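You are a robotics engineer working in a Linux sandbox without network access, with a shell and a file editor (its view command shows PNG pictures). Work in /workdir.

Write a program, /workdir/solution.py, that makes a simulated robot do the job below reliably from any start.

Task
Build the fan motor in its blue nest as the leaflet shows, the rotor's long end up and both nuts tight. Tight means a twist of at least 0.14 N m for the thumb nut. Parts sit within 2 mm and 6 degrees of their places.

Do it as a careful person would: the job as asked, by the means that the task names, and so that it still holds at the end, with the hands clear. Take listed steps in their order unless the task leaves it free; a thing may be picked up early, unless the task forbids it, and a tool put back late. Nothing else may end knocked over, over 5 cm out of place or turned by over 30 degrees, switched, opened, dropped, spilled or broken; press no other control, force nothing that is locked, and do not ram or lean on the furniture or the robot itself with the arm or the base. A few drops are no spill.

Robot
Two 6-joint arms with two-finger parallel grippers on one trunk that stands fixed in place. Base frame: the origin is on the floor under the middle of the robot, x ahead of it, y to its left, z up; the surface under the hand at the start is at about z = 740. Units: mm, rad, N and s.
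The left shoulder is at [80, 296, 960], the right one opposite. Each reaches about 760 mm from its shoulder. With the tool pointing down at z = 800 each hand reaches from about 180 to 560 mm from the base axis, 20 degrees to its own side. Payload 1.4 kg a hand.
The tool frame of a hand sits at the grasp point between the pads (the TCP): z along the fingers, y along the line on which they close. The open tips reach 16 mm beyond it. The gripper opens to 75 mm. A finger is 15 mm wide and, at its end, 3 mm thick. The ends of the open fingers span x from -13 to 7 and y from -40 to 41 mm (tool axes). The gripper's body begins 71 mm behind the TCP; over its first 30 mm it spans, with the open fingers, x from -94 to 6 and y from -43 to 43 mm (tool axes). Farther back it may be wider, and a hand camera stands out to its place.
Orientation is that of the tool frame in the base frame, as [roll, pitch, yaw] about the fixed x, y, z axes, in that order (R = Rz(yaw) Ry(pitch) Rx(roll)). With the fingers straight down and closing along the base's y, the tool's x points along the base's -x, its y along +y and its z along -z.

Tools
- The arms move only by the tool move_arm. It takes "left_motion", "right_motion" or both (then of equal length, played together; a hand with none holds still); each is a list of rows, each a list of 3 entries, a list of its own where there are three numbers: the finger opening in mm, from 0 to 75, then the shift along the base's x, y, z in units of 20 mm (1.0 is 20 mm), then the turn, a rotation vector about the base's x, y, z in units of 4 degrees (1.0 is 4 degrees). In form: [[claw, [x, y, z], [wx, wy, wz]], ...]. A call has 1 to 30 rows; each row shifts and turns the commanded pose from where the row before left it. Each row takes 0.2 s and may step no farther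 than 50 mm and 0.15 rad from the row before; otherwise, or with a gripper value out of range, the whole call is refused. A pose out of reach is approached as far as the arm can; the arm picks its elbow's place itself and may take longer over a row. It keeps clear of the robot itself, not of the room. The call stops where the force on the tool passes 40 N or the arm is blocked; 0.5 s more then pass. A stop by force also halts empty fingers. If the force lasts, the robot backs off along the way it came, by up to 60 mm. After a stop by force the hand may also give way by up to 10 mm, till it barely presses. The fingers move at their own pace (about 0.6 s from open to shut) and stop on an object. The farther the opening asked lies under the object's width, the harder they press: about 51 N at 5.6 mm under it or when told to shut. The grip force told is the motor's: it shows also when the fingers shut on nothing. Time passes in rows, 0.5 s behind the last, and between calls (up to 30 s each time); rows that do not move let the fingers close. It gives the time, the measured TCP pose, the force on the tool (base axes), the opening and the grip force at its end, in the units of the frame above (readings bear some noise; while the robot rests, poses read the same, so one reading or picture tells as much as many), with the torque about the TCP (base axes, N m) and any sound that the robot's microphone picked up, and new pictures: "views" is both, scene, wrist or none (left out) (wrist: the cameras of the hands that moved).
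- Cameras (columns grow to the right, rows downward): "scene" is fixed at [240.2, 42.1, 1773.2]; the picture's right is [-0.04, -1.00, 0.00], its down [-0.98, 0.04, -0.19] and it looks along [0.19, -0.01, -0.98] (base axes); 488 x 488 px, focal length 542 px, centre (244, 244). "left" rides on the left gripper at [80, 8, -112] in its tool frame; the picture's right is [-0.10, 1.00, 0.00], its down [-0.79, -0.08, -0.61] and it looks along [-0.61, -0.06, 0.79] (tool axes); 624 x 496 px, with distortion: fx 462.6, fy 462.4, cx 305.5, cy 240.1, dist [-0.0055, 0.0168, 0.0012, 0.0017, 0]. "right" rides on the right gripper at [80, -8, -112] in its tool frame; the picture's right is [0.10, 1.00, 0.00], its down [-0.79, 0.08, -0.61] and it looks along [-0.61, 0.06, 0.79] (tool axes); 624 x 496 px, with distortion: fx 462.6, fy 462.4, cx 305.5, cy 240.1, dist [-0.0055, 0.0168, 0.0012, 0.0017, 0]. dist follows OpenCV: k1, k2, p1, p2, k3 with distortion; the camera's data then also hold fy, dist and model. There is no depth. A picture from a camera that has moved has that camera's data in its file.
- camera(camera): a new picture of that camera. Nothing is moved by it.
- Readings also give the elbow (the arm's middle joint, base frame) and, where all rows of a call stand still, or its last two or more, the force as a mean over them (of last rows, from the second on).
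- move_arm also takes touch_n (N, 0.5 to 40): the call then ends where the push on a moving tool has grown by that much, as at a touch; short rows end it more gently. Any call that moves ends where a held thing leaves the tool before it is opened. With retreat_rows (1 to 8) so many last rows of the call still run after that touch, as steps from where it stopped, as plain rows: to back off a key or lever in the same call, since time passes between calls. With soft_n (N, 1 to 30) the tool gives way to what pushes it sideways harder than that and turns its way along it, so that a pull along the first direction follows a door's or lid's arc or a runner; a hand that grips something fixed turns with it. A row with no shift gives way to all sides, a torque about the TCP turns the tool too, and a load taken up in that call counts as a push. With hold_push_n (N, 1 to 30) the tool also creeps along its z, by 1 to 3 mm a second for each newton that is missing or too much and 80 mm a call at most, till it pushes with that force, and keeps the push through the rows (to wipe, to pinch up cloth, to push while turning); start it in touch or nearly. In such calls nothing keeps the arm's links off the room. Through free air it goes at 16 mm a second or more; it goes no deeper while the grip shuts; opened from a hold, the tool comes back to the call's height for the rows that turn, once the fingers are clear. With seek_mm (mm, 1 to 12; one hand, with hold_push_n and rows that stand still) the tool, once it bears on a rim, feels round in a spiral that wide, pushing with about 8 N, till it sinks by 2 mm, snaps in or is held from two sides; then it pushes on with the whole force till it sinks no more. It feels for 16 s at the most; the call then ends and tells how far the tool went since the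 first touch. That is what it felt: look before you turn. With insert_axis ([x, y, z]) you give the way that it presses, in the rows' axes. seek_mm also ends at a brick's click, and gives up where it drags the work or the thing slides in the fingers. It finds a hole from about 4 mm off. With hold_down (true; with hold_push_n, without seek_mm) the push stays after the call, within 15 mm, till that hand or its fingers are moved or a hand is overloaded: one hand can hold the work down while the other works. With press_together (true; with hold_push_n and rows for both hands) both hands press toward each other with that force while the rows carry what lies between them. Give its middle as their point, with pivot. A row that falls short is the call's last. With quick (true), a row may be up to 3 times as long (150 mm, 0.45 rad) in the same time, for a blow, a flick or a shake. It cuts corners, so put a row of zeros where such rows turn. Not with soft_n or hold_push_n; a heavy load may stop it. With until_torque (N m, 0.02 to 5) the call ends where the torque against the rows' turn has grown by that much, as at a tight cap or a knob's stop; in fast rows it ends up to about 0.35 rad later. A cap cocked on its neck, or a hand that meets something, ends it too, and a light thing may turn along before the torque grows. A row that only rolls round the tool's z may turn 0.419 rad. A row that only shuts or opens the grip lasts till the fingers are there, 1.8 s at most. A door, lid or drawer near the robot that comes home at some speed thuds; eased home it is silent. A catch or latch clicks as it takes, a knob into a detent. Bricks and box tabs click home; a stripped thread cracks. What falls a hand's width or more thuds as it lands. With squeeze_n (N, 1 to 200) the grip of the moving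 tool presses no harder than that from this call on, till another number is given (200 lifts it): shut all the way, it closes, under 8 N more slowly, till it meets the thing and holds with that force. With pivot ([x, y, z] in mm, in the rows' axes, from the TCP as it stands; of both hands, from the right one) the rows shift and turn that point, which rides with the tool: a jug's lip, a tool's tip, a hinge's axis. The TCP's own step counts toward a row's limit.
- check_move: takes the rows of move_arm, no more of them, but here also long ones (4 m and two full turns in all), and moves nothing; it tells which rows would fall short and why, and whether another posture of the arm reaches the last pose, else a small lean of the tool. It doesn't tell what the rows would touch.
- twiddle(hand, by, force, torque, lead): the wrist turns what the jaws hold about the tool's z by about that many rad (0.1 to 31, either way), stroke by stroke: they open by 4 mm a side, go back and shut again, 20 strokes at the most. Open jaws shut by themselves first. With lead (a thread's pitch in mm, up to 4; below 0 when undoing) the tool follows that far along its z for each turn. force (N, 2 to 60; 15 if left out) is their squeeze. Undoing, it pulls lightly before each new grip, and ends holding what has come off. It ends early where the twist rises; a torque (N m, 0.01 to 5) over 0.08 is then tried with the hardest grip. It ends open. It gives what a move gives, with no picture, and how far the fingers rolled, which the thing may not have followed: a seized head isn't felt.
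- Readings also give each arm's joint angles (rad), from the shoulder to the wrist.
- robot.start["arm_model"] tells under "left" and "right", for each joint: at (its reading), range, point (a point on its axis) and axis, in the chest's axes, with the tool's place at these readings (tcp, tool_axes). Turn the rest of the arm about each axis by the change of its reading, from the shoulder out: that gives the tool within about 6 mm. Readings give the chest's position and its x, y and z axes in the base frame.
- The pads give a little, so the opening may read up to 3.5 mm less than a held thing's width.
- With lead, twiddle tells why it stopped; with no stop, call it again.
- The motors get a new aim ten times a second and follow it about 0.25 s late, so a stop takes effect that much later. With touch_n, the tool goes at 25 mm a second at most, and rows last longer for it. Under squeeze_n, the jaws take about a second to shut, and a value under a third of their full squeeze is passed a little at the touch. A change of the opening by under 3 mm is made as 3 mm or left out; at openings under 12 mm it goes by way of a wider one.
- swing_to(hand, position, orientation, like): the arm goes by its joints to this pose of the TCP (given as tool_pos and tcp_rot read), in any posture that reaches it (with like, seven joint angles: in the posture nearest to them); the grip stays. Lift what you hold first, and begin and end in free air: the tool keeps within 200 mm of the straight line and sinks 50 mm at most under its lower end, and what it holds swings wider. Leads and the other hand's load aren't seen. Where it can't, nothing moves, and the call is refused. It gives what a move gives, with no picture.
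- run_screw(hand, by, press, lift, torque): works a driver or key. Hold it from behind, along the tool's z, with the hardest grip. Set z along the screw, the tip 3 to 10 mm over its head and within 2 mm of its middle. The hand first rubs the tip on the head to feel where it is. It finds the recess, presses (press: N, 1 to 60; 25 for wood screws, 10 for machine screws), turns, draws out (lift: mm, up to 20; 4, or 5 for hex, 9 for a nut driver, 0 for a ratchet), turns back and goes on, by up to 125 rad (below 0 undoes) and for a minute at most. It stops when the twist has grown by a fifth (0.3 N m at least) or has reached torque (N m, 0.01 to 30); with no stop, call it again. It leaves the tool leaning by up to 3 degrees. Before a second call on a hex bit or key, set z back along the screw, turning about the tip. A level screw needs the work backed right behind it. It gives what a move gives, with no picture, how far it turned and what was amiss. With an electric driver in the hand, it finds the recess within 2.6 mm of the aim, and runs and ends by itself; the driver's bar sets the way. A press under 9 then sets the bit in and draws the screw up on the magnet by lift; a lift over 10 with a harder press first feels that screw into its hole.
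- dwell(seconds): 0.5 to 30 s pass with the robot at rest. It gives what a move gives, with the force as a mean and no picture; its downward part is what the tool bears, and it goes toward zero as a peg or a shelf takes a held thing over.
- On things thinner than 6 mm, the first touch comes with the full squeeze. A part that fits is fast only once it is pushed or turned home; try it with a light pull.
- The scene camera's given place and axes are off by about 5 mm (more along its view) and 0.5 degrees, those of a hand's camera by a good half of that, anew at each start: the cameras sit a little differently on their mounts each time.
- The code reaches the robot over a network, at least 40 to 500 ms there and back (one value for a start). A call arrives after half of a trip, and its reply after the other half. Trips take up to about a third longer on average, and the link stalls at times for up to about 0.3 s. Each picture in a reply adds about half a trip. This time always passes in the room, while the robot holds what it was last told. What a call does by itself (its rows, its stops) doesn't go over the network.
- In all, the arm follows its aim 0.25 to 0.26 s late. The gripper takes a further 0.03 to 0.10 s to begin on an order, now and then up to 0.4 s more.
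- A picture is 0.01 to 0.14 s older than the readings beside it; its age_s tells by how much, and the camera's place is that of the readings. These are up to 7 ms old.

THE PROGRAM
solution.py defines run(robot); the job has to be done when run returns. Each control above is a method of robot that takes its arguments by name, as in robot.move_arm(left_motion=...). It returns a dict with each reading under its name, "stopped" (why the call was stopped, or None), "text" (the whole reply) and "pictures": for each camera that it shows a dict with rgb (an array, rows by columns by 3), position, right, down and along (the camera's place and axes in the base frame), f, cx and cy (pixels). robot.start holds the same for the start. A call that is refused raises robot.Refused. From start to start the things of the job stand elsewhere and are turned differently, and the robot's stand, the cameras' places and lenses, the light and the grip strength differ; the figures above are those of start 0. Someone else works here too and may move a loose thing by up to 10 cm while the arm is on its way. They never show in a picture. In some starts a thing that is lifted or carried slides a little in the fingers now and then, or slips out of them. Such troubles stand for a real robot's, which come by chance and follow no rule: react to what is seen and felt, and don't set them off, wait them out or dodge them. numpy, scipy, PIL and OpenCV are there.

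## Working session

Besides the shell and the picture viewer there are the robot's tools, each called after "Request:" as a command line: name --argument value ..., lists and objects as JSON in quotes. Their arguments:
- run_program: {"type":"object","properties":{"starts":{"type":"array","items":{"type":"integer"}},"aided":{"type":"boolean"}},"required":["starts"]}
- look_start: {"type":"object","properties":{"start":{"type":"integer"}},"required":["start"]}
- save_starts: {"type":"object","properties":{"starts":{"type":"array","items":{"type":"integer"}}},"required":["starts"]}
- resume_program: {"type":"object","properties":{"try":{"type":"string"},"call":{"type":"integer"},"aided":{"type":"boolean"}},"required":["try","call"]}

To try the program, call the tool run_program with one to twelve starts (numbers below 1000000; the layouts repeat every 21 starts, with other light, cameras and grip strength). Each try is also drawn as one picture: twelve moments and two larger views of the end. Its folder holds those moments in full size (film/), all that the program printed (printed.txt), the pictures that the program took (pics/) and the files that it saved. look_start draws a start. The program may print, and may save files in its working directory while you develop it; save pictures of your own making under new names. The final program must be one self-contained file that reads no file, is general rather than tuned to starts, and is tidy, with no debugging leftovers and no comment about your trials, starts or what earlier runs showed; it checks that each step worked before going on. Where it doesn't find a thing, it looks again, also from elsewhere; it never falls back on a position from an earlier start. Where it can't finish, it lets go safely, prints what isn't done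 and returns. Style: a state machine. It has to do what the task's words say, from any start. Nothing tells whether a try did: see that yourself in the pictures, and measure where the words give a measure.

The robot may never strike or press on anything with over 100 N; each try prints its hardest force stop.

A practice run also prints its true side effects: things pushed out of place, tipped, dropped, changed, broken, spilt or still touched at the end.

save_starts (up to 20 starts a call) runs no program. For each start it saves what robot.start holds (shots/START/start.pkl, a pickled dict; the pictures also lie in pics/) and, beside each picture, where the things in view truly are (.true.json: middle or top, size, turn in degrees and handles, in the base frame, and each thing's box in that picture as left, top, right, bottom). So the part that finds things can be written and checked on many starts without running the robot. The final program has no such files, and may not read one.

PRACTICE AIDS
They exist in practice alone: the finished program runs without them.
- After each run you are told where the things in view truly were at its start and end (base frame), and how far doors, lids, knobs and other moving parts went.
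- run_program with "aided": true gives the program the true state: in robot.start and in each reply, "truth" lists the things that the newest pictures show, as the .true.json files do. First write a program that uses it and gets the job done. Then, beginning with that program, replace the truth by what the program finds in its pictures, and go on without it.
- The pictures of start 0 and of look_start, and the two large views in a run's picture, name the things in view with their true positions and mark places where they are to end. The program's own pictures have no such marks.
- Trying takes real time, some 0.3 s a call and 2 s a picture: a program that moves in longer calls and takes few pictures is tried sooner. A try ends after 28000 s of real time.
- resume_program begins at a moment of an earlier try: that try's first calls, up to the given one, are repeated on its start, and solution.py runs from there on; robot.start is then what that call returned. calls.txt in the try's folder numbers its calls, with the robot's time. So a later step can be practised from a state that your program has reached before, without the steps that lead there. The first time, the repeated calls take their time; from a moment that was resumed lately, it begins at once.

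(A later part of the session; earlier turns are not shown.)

```bash
cd /workdir && ls && wc -l src/*.py && cat src/a_geom.py src/b_shapes.py
```

```text
an21.py
build.py
crop.py
dev.py
devrun.py
exp1.py
old
parts_dev.py
pics
plot.py
runs
shots
solution.py
src
start0
tile.py
tmp
  233 src/a_geom.py
  154 src/b_shapes.py
  145 src/c_view.py
   59 src/d_arm.py
  281 src/e_hand.py
  872 total
import itertools
import math

import cv2
import numpy as np
from scipy.spatial import ConvexHull
from scipy.spatial.transform import Rotation

# ---------------------------------------------------------------------------------------------
# Poses (4 x 4 matrices, mm)
# ---------------------------------------------------------------------------------------------

DEG = math.pi / 180
UP = np.array([0.0, 0.0, 1.0])


def pose(position=(0, 0, 0), rotation=None):
    t = np.eye(4)
    t[:3, 3] = position
    if rotation is not None:
        t[:3, :3] = rotation
    return t


def turn(rotvec):
    return cv2.Rodrigues(np.asarray(rotvec, float))[0]


def rotvec(rotation):
    return Rotation.from_matrix(rotation).as_rotvec()


def upright(position, yaw=0.0):
    return pose(position, turn(UP * yaw))


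def inverse(t):
    return pose(-t[:3, :3].T @ t[:3, 3], t[:3, :3].T)


def apply(t, points):
    return np.asarray(points, float) @ t[:3, :3].T + t[:3, 3]


def shifted(t, shift):
    return pose(t[:3, 3] + shift, t[:3, :3])


def nudged(t, step):
    """The pose shifted by step[:3] and turned about its own origin by step[3:], in outer axes."""
    return pose(t[:3, 3] + step[:3], turn(step[3:]) @ t[:3, :3])


def difference(a, b):
    """The step that nudges b onto a."""
    return np.r_[a[:3, 3] - b[:3, 3], rotvec(a[:3, :3] @ b[:3, :3].T)]


def yaw_of(t):
    return math.atan2(t[1, 0], t[0, 0])


def lean_of(t):
    return math.acos(np.clip(t[2, 2], -1, 1))


def wrap(angle, period=2 * math.pi):
    return (angle + period / 2) % period - period / 2


def unit(v):
    return v / np.maximum(np.linalg.norm(v, axis=-1, keepdims=True), 1e-9)


def tool_axes(heading, tilt):
    """Fingers down, closing level, their tips swung out by `tilt` toward `heading`."""
    return turn(UP * heading) @ turn([0, -tilt, 0]) @ np.diag([-1.0, 1.0, -1.0])


# ---------------------------------------------------------------------------------------------
# Shapes: solids that hide things, and edges to be found in pictures
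# ---------------------------------------------------------------------------------------------


class Prism:
    """An upright cylinder or square block, with a round or square bore if one is given."""

    def __init__(self, half, z, centre=(0, 0), bore=0.0, square=False, square_bore=False):
        self.half = np.ones(2) * half
        self.z = z
        self.centre = np.array(centre, float)
        self.bore = bore
        self.square = square
        self.square_bore = square_bore

    def raised(self, height):
        return Prism(self.half, np.add(self.z, height), self.centre, self.bore, self.square, self.square_bore)

    def hides(self, points, eye):
        ray = eye - points
        dz = np.where(np.abs(ray[:, 2]) < 1e-6, 1e-6, ray[:, 2])
        ends = (np.array(self.z)[:, None] - points[:, 2]) / dz
        near, far = np.maximum(ends.min(0), 0), np.minimum(ends.max(0), 1)
        a = points[:, :2] + near[:, None] * ray[:, :2] - self.centre
        run = (far - near)[:, None] * ray[:, :2] + 1e-9
        if self.square:
            cuts = np.stack([(-self.half - a) / run, (self.half - a) / run])
            hit = np.maximum(cuts.min(0).max(1), 0) < np.minimum(cuts.max(0).min(1), 1)
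        else:
            along = np.clip(-(a * run).sum(1) / (run * run).sum(1), 0, 1)
            hit = np.linalg.norm(a + along[:, None] * run, axis=1) < self.half[0]
        if self.bore:
            order = np.inf if self.square_bore else 2
            hit &= np.linalg.norm([a, a + run], ord=order, axis=2).max(0) > self.bore
        return hit & (near < far)

    def distance(self, points):
        flat = np.abs(points[:, :2] - self.centre)
        if self.square:
            over = flat - self.half
            side = np.linalg.norm(np.maximum(over, 0), axis=1) + np.minimum(over.max(1), 0)
        else:
            side = np.linalg.norm(flat, axis=1) - self.half[0]
        if self.bore:
            order = np.inf if self.square_bore else 2
            side = np.maximum(side, self.bore - np.linalg.norm(flat, ord=order, axis=1))
        height = np.maximum(self.z[0] - points[:, 2], points[:, 2] - self.z[1])
        return np.hypot(np.maximum(side, 0), np.maximum(height, 0)) + np.minimum(np.maximum(side, height), 0)


class Hull:
    """The convex solid round some corners."""

    def __init__(self, corners, margin=0.0):
        self.planes = np.unique(ConvexHull(corners).equations.round(5), axis=0)
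        self.planes[:, 3] -= margin

    def hides(self, points, eye):
        height = points @ self.planes[:, :3].T + self.planes[:, 3]
        rate = (eye - points) @ self.planes[:, :3].T + 1e-9
        cut = -height / rate
        enter = np.where(rate < 0, cut, 0).max(1)
        leave = np.where(rate > 0, cut, 1).min(1)
        return np.maximum(enter, 0) < np.minimum(leave, 1)

    def distance(self, points):
        return (points @ self.planes[:, :3].T + self.planes[:, 3]).max(1)


# How the colour (red, green, blue) changes across an edge, outward; ANY takes every change.
ANY = (0.0, 0.0, 0.0)
DARKER = (-0.58, -0.58, -0.58)
BRIGHTER = (0.58, 0.58, 0.58)
FROM_BLUE = (0.4, 0.6, -1.0)
TO_BLUE = (-0.9, -0.1, 1.0)
FROM_BRASS = (-1.0, 0.0, 0.8)
FROM_COPPER = (-1.0, 0.2, 0.6)
FROM_RED = (-1.0, 0.6, 0.6)
TO_RED = (1.0, -0.6, -0.6)


class Shape:
    """A rigid thing. Each edge sample has a place, a tangent, an outward way and a colour change."""

    def __init__(self, solids=()):
        self.solids = list(solids)
        self.samples = np.zeros((0, 12))
        self.flanks = np.zeros((0, 7))

    def add(self, places, tangents, outward, colour):
        columns = [np.broadcast_to(c, np.shape(places)) for c in (places, tangents, outward, colour)]
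        self.samples = np.vstack([self.samples, np.hstack(columns)])

    def joined(self, other, height=0.0):
        """This shape with another one, whose origin lies `height` above this one's."""
        both = Shape(self.solids + [solid.raised(height) for solid in other.solids])
        both.samples = np.vstack([self.samples, other.samples + height * np.eye(12)[2]])
        both.flanks = np.vstack([self.flanks, other.flanks + height * np.eye(7)[2]])
        return both

    def line(self, start, end, outward, colour=ANY, pitch=2.5):
        start, end = np.array(start, float), np.array(end, float)
        count = max(2, int(np.linalg.norm(end - start) / pitch))
        along = (np.arange(count)[:, None] + 0.5) / count
        self.add(start + along * (end - start), unit(end - start), outward, colour)

    def circle(self, radius, z, colour=ANY, centre=(0, 0), outward=(1, 0), pitch=1.6, arc=(0, 360)):
        """`outward` is (radial, upward)."""
        count = max(4, int((arc[1] - arc[0]) * DEG * radius / pitch))
        angle = (arc[0] + (np.arange(count) + 0.5) / count * (arc[1] - arc[0])) * DEG
        radial = np.c_[np.cos(angle), np.sin(angle), np.zeros(count)]
        self.add(radius * radial + [*centre, z], np.cross(UP, radial),
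                 outward[0] * radial + outward[1] * UP, colour)

    def outline(self, half, z, colour=ANY, outward=(1, 0), corner=0.0, trim=1.0):
        half = np.ones(2) * half
        for quarter, (sx, sy) in enumerate([(1, 1), (-1, 1), (-1, -1), (1, -1)]):
            normal = np.array([[1, 0, 0], [0, 1, 0], [-1, 0, 0], [0, -1, 0]][quarter], float)
            middle = normal * [*half, 0] + UP * z
            span = np.cross(UP, normal) * (half[1 - quarter % 2] - (corner or trim))
            self.line(middle - span, middle + span, outward[0] * normal + outward[1] * UP, colour)
            if corner:
                self.circle(corner, z, colour, (half - corner) * [sx, sy], outward,
                            arc=(90 * quarter, 90 * quarter + 90))

    def flank(self, radius, z, colour=ANY, centre=(0, 0), pitch=2.0):
        """The two sides of a cylinder; where they lie depends on the point of view."""
        count = max(1, int((z[1] - z[0]) / pitch))
        heights = z[0] + (np.arange(count) + 0.5) / count * (z[1] - z[0])
        self.flanks = np.vstack([self.flanks, [[*centre, h, radius, *colour] for h in heights]])

    def edges(self, eye):
        axis, radius = self.flanks[:, :3], self.flanks[:, 3:4]
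        toward = (eye - axis) * [1, 1, 0]
        cosine = np.minimum(radius / np.linalg.norm(toward + 1e-9, axis=1, keepdims=True), 1)
        rows = [self.samples]
        for side in (1, -1):
            radial = unit(toward) * cosine + side * np.cross(UP, unit(toward)) * np.sqrt(1 - cosine ** 2)
            rows.append(np.hstack([axis + radius * radial, np.broadcast_to(UP, axis.shape),
                                   radial, self.flanks[:, 4:]]))
        return np.vstack(rows)


def hidden(points, eye, bodies):
    """Which points lie behind one of the bodies, given as (shape, pose)."""
    points = points + 0.5 * unit(eye - points)
    behind = np.zeros(len(points), bool)
    for shape, place in bodies:
        back = inverse(place)
        local, local_eye = apply(back, points), apply(back, eye)
        for solid in shape.solids:
            behind |= solid.hides(local, local_eye)
    return behind


# ---------------------------------------------------------------------------------------------
# The gripper, in its tool frame
# ---------------------------------------------------------------------------------------------

FINGER_FRONT = 6.5  # x of the straight face on the camera's side
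FINGER_END = 16.4  # z of the tips
FINGER_THICKNESS = [(16.4, 2.9), (-10.5, 7.8), (-47.0, 22.5), (-61.0, 24.0)]  # z, outer y
FINGER_BACK = [(16.4, -5.2, 0.0), (4.0, -16.6, 0.2), (-16.0, -34.6, 1.4), (-36.0, -53.2, 2.8),
               (-61.0, -90.0, 4.0)]  # z, x and inner y of the sloping edge
LENS = np.array([80.0, 0.0, -112.0])


def finger_section(z):
    """(x of the sloping edge, inner y, outer y) of a finger at a place along it."""
    back, thickness = np.array(FINGER_BACK[::-1]), np.array(FINGER_THICKNESS[::-1])
    return (np.interp(z, back[:, 0], back[:, 1]), np.interp(z, back[:, 0], back[:, 2]),
            np.interp(z, thickness[:, 0], thickness[:, 1]))


def gripper_shape(opening, side, margin=0.6):
    """`side` is +1 for the left hand and -1 for its mirror image, the right one."""
    shape = Shape()
    for way in (1, -1):
        def at(x, y, z):
            return [x, way * (opening / 2 + y), z]

        for levels in ((FINGER_END, -10.5), (-10.5, -36.0), (-36.0, -61.0)):
            corners = []
            for z in levels:
                back, inner, outer = finger_section(z)
                corners += [at(FINGER_FRONT, inner, z), at(FINGER_FRONT, outer, z),
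                            at(back, inner, z), at(back, inner + 2.5, z)]
            shape.solids.append(Hull(corners, margin))
        shape.line(at(FINGER_FRONT, 3.18, 15), at(FINGER_FRONT, 7.39, -8), [0, way, 0], pitch=1.5)
        shape.line(at(FINGER_FRONT, 8.79, -13), at(FINGER_FRONT, 19.98, -40), [0, way, 0], pitch=1.5)
        shape.line(at(FINGER_FRONT, 0.2, 16.6), at(FINGER_FRONT, 2.4, 16.6), [0, 0, 1], pitch=0.5)
        sloping = [at(*finger_section(z)[:2], z) for z in (14, 4, -16, -24 if way == side else -34)]
        for start, end in zip(sloping, sloping[1:]):
            shape.line(start, end, [0, -way, 0], pitch=2.0)
    rail = side * (opening / 2 + np.array([-38.0, 25.0]))
    shape.solids.append(Hull(list(itertools.product((-40, 7), rail, (-60, -72))), margin))
    shape.solids.append(Hull(list(itertools.product((-94, 7), (-45, 45), (-71, -101))), margin))
    return shape


# ---------------------------------------------------------------------------------------------
# The nest and the motor's parts, each with its origin in the middle of its foot
# ---------------------------------------------------------------------------------------------

BENCH = 740.0
CORNER = 23.25  # the posts, studs and corner holes lie at plus and minus this
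CORNERS = [(sx * CORNER, sy * CORNER) for sx in (1, -1) for sy in (1, -1)]
STUDS = [(CORNER, -CORNER), (-CORNER, CORNER)]
STUD_TOP = 78.5


def nest_shape():
    shape = Shape([Prism((43.1, 57.05), (0, 7.65), square=True),
                   Prism(41.5, (7.65, 17.1), bore=30.3, square=True, square_bore=True)])
    shape.outline((43.1, 57.05), 7.65)
    shape.outline((43.1, 57.05), 1.2, FROM_BLUE, (0.3, -1))
    shape.outline(41.5, 17.1)
    shape.outline(30.3, 17.1, outward=(-1, 0))
    return shape


def rear_shape():
    """The rear bracket; its origin is that of the nest in which it lies."""
    shape = Shape([Prism(29.0, (8, 14.0), square=True, bore=5.0), Prism(14.4, (14.0, 17.4), bore=11.7)])
    shape.circle(14.4, 17.4)
    shape.circle(11.7, 17.4, outward=(-1, 0))
    shape.circle(5.0, 14.1, DARKER, outward=(-1, 0))
    for centre in CORNERS:
        shape.solids.append(Prism(5.03, (14.0, 29.95), centre))
        shape.circle(5.03, 29.95, centre=centre)
        shape.flank(5.03, (18, 28), centre=centre)
    for centre in STUDS:
        shape.solids.append(Prism(2.5, (29.95, STUD_TOP - 0.8), centre))
        shape.flank(2.5, (68.3, 76.2), centre=centre, pitch=1)
        shape.circle(2.5, 66.6, centre=centre, outward=(0.3, -1), pitch=0.8)
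        shape.circle(1.65, STUD_TOP, centre=centre, outward=(1, 1), pitch=0.8)
    return shape


def bearing_shape():
    shape = Shape([Prism(10.6, (0, 6.4), bore=4.6)])
    shape.circle(11.1, 6.56, pitch=1.3)
    shape.circle(10.95, 0, outward=(0.3, -1), pitch=2.5)
    shape.flank(10.95, (1, 6))
    shape.circle(9.08, 7, FROM_RED, pitch=1.3)
    shape.circle(6.21, 7, TO_RED, pitch=1.3)
    shape.circle(3.96, 6.3, DARKER, outward=(-1, 0), pitch=1.3)
    return shape


def rounded_slab(half, z, bore=0.0):
    return [Prism((half, 23), z, square=True, bore=bore), Prism((23, half), z, square=True, bore=bore),
            *(Prism(half - CORNER, z, centre) for centre in CORNERS)]


def stator_shape():
    shape = Shape([*rounded_slab(28.3, (8.2, 27.7), 18.2), Prism(24.8, (0, 35.2), bore=19.6)])
    shape.outline(28.65, 27.9, corner=5.6)
    shape.outline(28.65, 8.05, outward=(0.3, -1), corner=5.6)
    for centre in CORNERS:
        shape.circle(2.87, 27.9, DARKER, centre, (-1, 0), pitch=1.5)
        shape.flank(5.5, (10, 26), centre=centre)
    shape.circle(25.25, 35.6, FROM_COPPER, pitch=2.5)
    shape.circle(19.3, 35.6, FROM_COPPER, outward=(-1, 0), pitch=2.5)
    shape.circle(24.95, 28.0, FROM_COPPER, outward=(0.3, -1), pitch=2.5)
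    shape.flank(24.95, (29, 35), FROM_COPPER)
    shape.circle(17.7, 27.9, DARKER, outward=(-1, 0), pitch=2.5)
    return shape


def rotor_shape():
    shape = Shape([Prism(17.1, (20.4, 39.6)), Prism(5.6, (11, 48.5)), Prism(3.5, (0, 92))])
    shape.circle(17.6, 39.9, DARKER)
    shape.circle(17.4, 36.8, DARKER, outward=(0.3, -1))
    shape.circle(17.4, 23.0, BRIGHTER, outward=(0.3, -1))
    shape.circle(17.4, 20.0, outward=(0.3, -1))
    shape.flank(17.4, (24, 36), BRIGHTER)
    shape.circle(6.0, 48.8)
    shape.flank(6.0, (42, 48))
    shape.flank(3.8, (51, 91))
    shape.flank(3.8, (1, 10))
    return shape


def bracket_shape():
    shape = Shape([*rounded_slab(28.7, (16.2, 19.8)), Prism(11.5, (19, 23.3), bore=5.3), Prism(14, (13, 17))])
    shape.outline(29.15, 20.0, corner=6.3)
    shape.outline(29.15, 16.05, outward=(0.3, -1), corner=6.3)
    for centre in CORNERS:
        shape.solids.append(Prism(5.2, (0, 16.2), centre))
        shape.circle(2.85, 20.0, DARKER, centre, (-1, 0), pitch=1.5)
        shape.flank(5.5, (1, 15), centre=centre)
        shape.circle(5.5, 0, centre=centre, outward=(0.3, -1))
    shape.circle(11.9, 23.55)
    shape.circle(11.9, 20.1, outward=(0.3, -1))
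    shape.circle(5.05, 23.55, DARKER, outward=(-1, 0))
    return shape


def nut_shape():
    shape = Shape([Prism(8.5, (4.0, 11.5), bore=3), Prism(5.2, (0, 4.0))])
    shape.circle(8.99, 12, FROM_BRASS, pitch=1.2)
    shape.circle(8.99, 3.85, FROM_BRASS, outward=(0.3, -1), pitch=1.2)
    shape.flank(8.85, (4.5, 11), FROM_BRASS, pitch=1)
    shape.circle(2.76, 11.87, DARKER, outward=(-1, 0), pitch=1)
    shape.circle(5.5, 0, FROM_BRASS, outward=(0.3, -1), pitch=1.2)
    return shape
```

```bash
cd /workdir && cat src/c_view.py src/d_arm.py
```

```text
# ---------------------------------------------------------------------------------------------
# Pictures, and fitting shapes to them
# ---------------------------------------------------------------------------------------------

# How far (pixels) a fit looks for edges, round by round.
NARROW = (4, 3, 2, 1.5, 1, 0.8, 0.8)
WIDE = (8, 6, 6, 4, 4, 3, 2, 1.5, 1, 0.8, 0.8)


class Fit:
    """A pose found in a picture, with its information matrix and the share of edges that agree."""

    def __init__(self, place, information, agreement, count):
        self.place = place
        self.information = information
        self.agreement = agreement
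        self.count = count

    def good(self, agreement=0.55, count=25):
        return self.agreement >= agreement and self.count >= count


class View:
    """An undistorted picture and the pose of its camera (x right, y down, z along)."""

    def __init__(self, picture):
        self.focal = np.array([picture["f"], picture.get("fy", picture["f"])], float)
        self.centre = np.array([picture["cx"], picture["cy"]], float)
        rgb = np.ascontiguousarray(picture["rgb"]).astype(np.float32)
        self.size = np.array(rgb.shape[1::-1])
        if picture.get("dist") is not None:
            matrix = np.diag([*self.focal, 1.0])
            matrix[:2, 2] = self.centre
            maps = cv2.initUndistortRectifyMap(matrix, np.array(picture["dist"], float), None, matrix,
                                               tuple(map(int, self.size)), cv2.CV_32FC1)
            rgb = cv2.remap(rgb, *maps, cv2.INTER_CUBIC, borderMode=cv2.BORDER_REPLICATE)
        self.rgb = np.clip(rgb, 0, 255)
        smooth = cv2.GaussianBlur(self.rgb, (0, 0), 0.7)
        self.slope = [cv2.Scharr(smooth, cv2.CV_32F, *axis) / 32 for axis in ((1, 0), (0, 1))]
        self.level = cv2.GaussianBlur(self.rgb.mean(2), (0, 0), 4) + 25
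        axes = np.array([picture["right"], picture["down"], picture["along"]], float).T
        self.camera = pose(picture["position"], Rotation.from_matrix(axes).as_matrix())

    @property
    def eye(self):
        return self.camera[:3, 3]

    def project(self, points):
        local = apply(inverse(self.camera), points)
        return local[..., :2] / np.maximum(local[..., 2:], 1) * self.focal + self.centre

    def inside(self, pixels, border=3):
        return ((pixels > border) & (pixels < self.size - 1 - border)).all(-1)

    def rays(self, pixels):
        flat = (np.asarray(pixels, float) - self.centre) / self.focal
        return np.concatenate([flat, np.ones_like(flat[..., :1])], -1) @ self.camera[:3, :3].T

    def on_level(self, pixels, z):
        ray = self.rays(pixels)
        return self.eye + ray * (z - self.eye[2]) / np.minimum(ray[..., 2:], -1e-3)

    def read(self, image, pixels):
        pixels = np.asarray(pixels, np.float32)
        return cv2.remap(image, pixels[..., 0], pixels[..., 1], cv2.INTER_LINEAR)

    def edges(self, shape, place, others=()):
        """The visible edge samples: places in the shape's frame, normals in the picture, colours."""
        rows = shape.edges(apply(inverse(place), self.eye))
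        points = apply(place, rows[:, :3])
        pixels = self.project(points)
        along = self.project(apply(place, rows[:, :3] + 0.1 * rows[:, 3:6])) - pixels
        out = self.project(apply(place, rows[:, :3] + 0.1 * rows[:, 6:9])) - pixels
        normals = unit(along[:, ::-1] * [1, -1])
        normals *= np.sign((normals * out).sum(1, keepdims=True) + 1e-12)
        lifted = apply(place, rows[:, :3] + 0.15 * rows[:, 6:9])
        seen = self.inside(pixels) & ~hidden(lifted, self.eye, [(shape, place), *others])
        return rows[seen, :3], normals[seen], rows[seen, 9:]

    def strength(self, pixels, normals, colours):
        """How well an edge of the given kind shows at each pixel (samples by candidates), 0 to 1."""
        slope = sum(self.read(self.slope[k], pixels) * normals[:, k, None, None] for k in (0, 1))
        signed = np.maximum((slope * colours[:, None]).sum(2), 0)
        free = ~colours.any(1, keepdims=True)
        contrast = np.where(free, np.linalg.norm(slope, axis=2), signed) / (self.read(self.level, pixels) + 1e-3)
        return contrast ** 2 / (contrast ** 2 + 0.035 ** 2), contrast

    def best_shift(self, shape, place, reach, others=(), pitch=2.0):
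        """The shift in the picture at which the shape's edges show best, and their mean strength."""
        local, normals, colours = self.edges(shape, place, others)
        if len(local) < 10:
            return np.zeros(2), 0.0
        keep = slice(None, None, max(1, len(local) // 120))
        steps = np.arange(-reach, reach + 0.1, pitch)
        shifts = np.stack(np.meshgrid(steps, steps), -1).reshape(-1, 2)
        pixels = self.project(apply(place, local[keep]))[:, None] + shifts
        score = self.strength(pixels, normals[keep], colours[keep])[0].mean(0)
        return shifts[score.argmax()], float(score.max())

    def locate(self, shape, place, reach, others=()):
        """The pose shifted across the line of sight to where the shape shows best, and how well."""
        middle = apply(place, shape.samples[:, :3].mean(0))
        shift, score = self.best_shift(shape, place, reach, others, max(1.0, reach / 22))
        before, after = unit(self.rays(self.project(middle) + [[0, 0], shift]))
        return shifted(place, (after - before) * np.linalg.norm(middle - self.eye)), score

    def match(self, pixels, normals, colours, spread):
        """For each sample, the offset along its normal to the likeliest edge, and a weight."""
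        steps = np.arange(-2.5 * spread - 1.5, 2.5 * spread + 1.6, 0.5)
        strength, contrast = self.strength(pixels[:, None] + normals[:, None] * steps[:, None], normals, colours)
        before, middle, after = contrast[:, :-2], contrast[:, 1:-1], contrast[:, 2:]
        peak = (middle >= before) & (middle > after)
        offsets = steps[1:-1] + 0.25 * (before - after) / np.minimum(before - 2 * middle + after, -1e-9) * peak
        weights = peak * strength[:, 1:-1] * np.exp(-0.5 * (offsets / spread) ** 2)
        best = (np.arange(len(pixels)), weights.argmax(1))
        return offsets[best], weights[best]

    def fit(self, shape, prior, covariance, others=(), start=None, spreads=NARROW):
        """Refines the shape's pose on its edges; `covariance` is that of a nudge of `prior`."""
        place = prior if start is None else start
        stiffness = np.linalg.inv(covariance)
        information = np.zeros((6, 6))
        for spread in spreads:
            local, normals, colours = self.edges(shape, place, others)
            if len(local) < 8:
                return Fit(prior, np.zeros((6, 6)), 0.0, 0)
            points = apply(place, local)
            pixels = self.project(points)
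            offsets, weights = self.match(pixels, normals, colours, spread)
            pull = np.stack([((self.project(points + 0.01 * axis) - pixels) * normals).sum(1) / 0.01
                             for axis in np.eye(3)], 1)
            jacobian = np.hstack([pull, np.cross(points - place[:3, 3], pull)])
            scale = weights / (0.5 + 0.5 * spread) ** 2 / 2
            information = jacobian.T @ (jacobian * scale[:, None])
            step = np.linalg.solve(information + stiffness,
                                   jacobian.T @ (scale * offsets) + stiffness @ difference(prior, place))
            place = nudged(place, step)
        return Fit(place, information, float((weights > 0.25).mean()), len(local))


def uncertainty(shift, angle):
    """A covariance from spreads of the shift (mm) and of the turn (degrees), each one or three."""
    return np.diag(np.r_[np.ones(3) * shift, np.ones(3) * angle * DEG] ** 2)


# ---------------------------------------------------------------------------------------------
# Arm kinematics
# ---------------------------------------------------------------------------------------------


class Chain:
    """The six joints of one arm, from the model that the robot gives."""

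    def __init__(self, start, name):
        model = start["arm_model"][name]
        chest = pose(start["chest position"], Rotation.from_matrix(np.array(start["chest axes"]).T).as_matrix())
        self.used = [i for i, axis in enumerate(model["axis"]) if np.linalg.norm(axis) > 0.5]
        self.zero = np.array(model["at"])[self.used]
        self.limits = np.array(model["range"])[self.used]
        self.points = apply(chest, np.array(model["point"])[self.used])
        self.axes = unit(np.array(model["axis"])[self.used] @ chest[:3, :3].T)
        self.tool = chest @ pose(model["tcp"], Rotation.from_matrix(np.array(model["tool_axes"]).T).as_matrix())

    def frames(self, joints):
        """The tool's pose, and a point on each joint's axis and its direction."""
        moved, points, axes = np.eye(4), [], []
        for point, axis, angle in zip(self.points, self.axes, joints - self.zero):
            points.append(apply(moved, point))
            axes.append(moved[:3, :3] @ axis)
            rotation = turn(axis * angle)
            moved = moved @ pose(point - rotation @ point, rotation)
        return moved @ self.tool, np.array(points), np.array(axes)

    def forward(self, joints):
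        return self.frames(joints)[0]

    def jacobian(self, joints):
        tool, points, axes = self.frames(joints)
        return np.vstack([np.cross(axes, tool[:3, 3] - points).T, axes.T])

    def guess(self, target):
        """Joint angles, elbow up, from which to search for a pose with the fingers down or outward."""
        way = apply(target, [-43, 0, -167]) - self.points[0]
        heading = math.atan2(way[1], way[0])
        local = turn(-UP * heading) @ target[:3, :3]
        pitch = math.atan2(local[0, 2], -local[2, 2])
        bend = 2 * math.acos(min(0.95, math.hypot(*way[:2]) / 540))
        return np.array([-heading, 1.5 - bend / 1.6, bend, 1.5 - pitch - bend / 2.7, 1.57, 0.0])

    def solve(self, target, joints, steps=25):
        """Joint angles for a tool pose, starting from `joints`, and what is missed (mm)."""
        weights = np.r_[np.ones(3), np.ones(3) * 200]
        joints = np.array(joints, float)
        for _ in range(steps):
            tool, points, axes = self.frames(joints)
            miss = difference(target, tool) * weights
            if np.linalg.norm(miss) < 0.01:
                break
            jacobian = np.vstack([np.cross(axes, tool[:3, 3] - points).T, 200 * axes.T])
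            step = np.linalg.solve(jacobian.T @ jacobian + 9 * np.eye(6), jacobian.T @ miss)
            joints = np.clip(joints + step * min(1, 0.4 / (np.abs(step).max() + 1e-12)), *self.limits.T)
        return joints, float(np.linalg.norm(miss))
```

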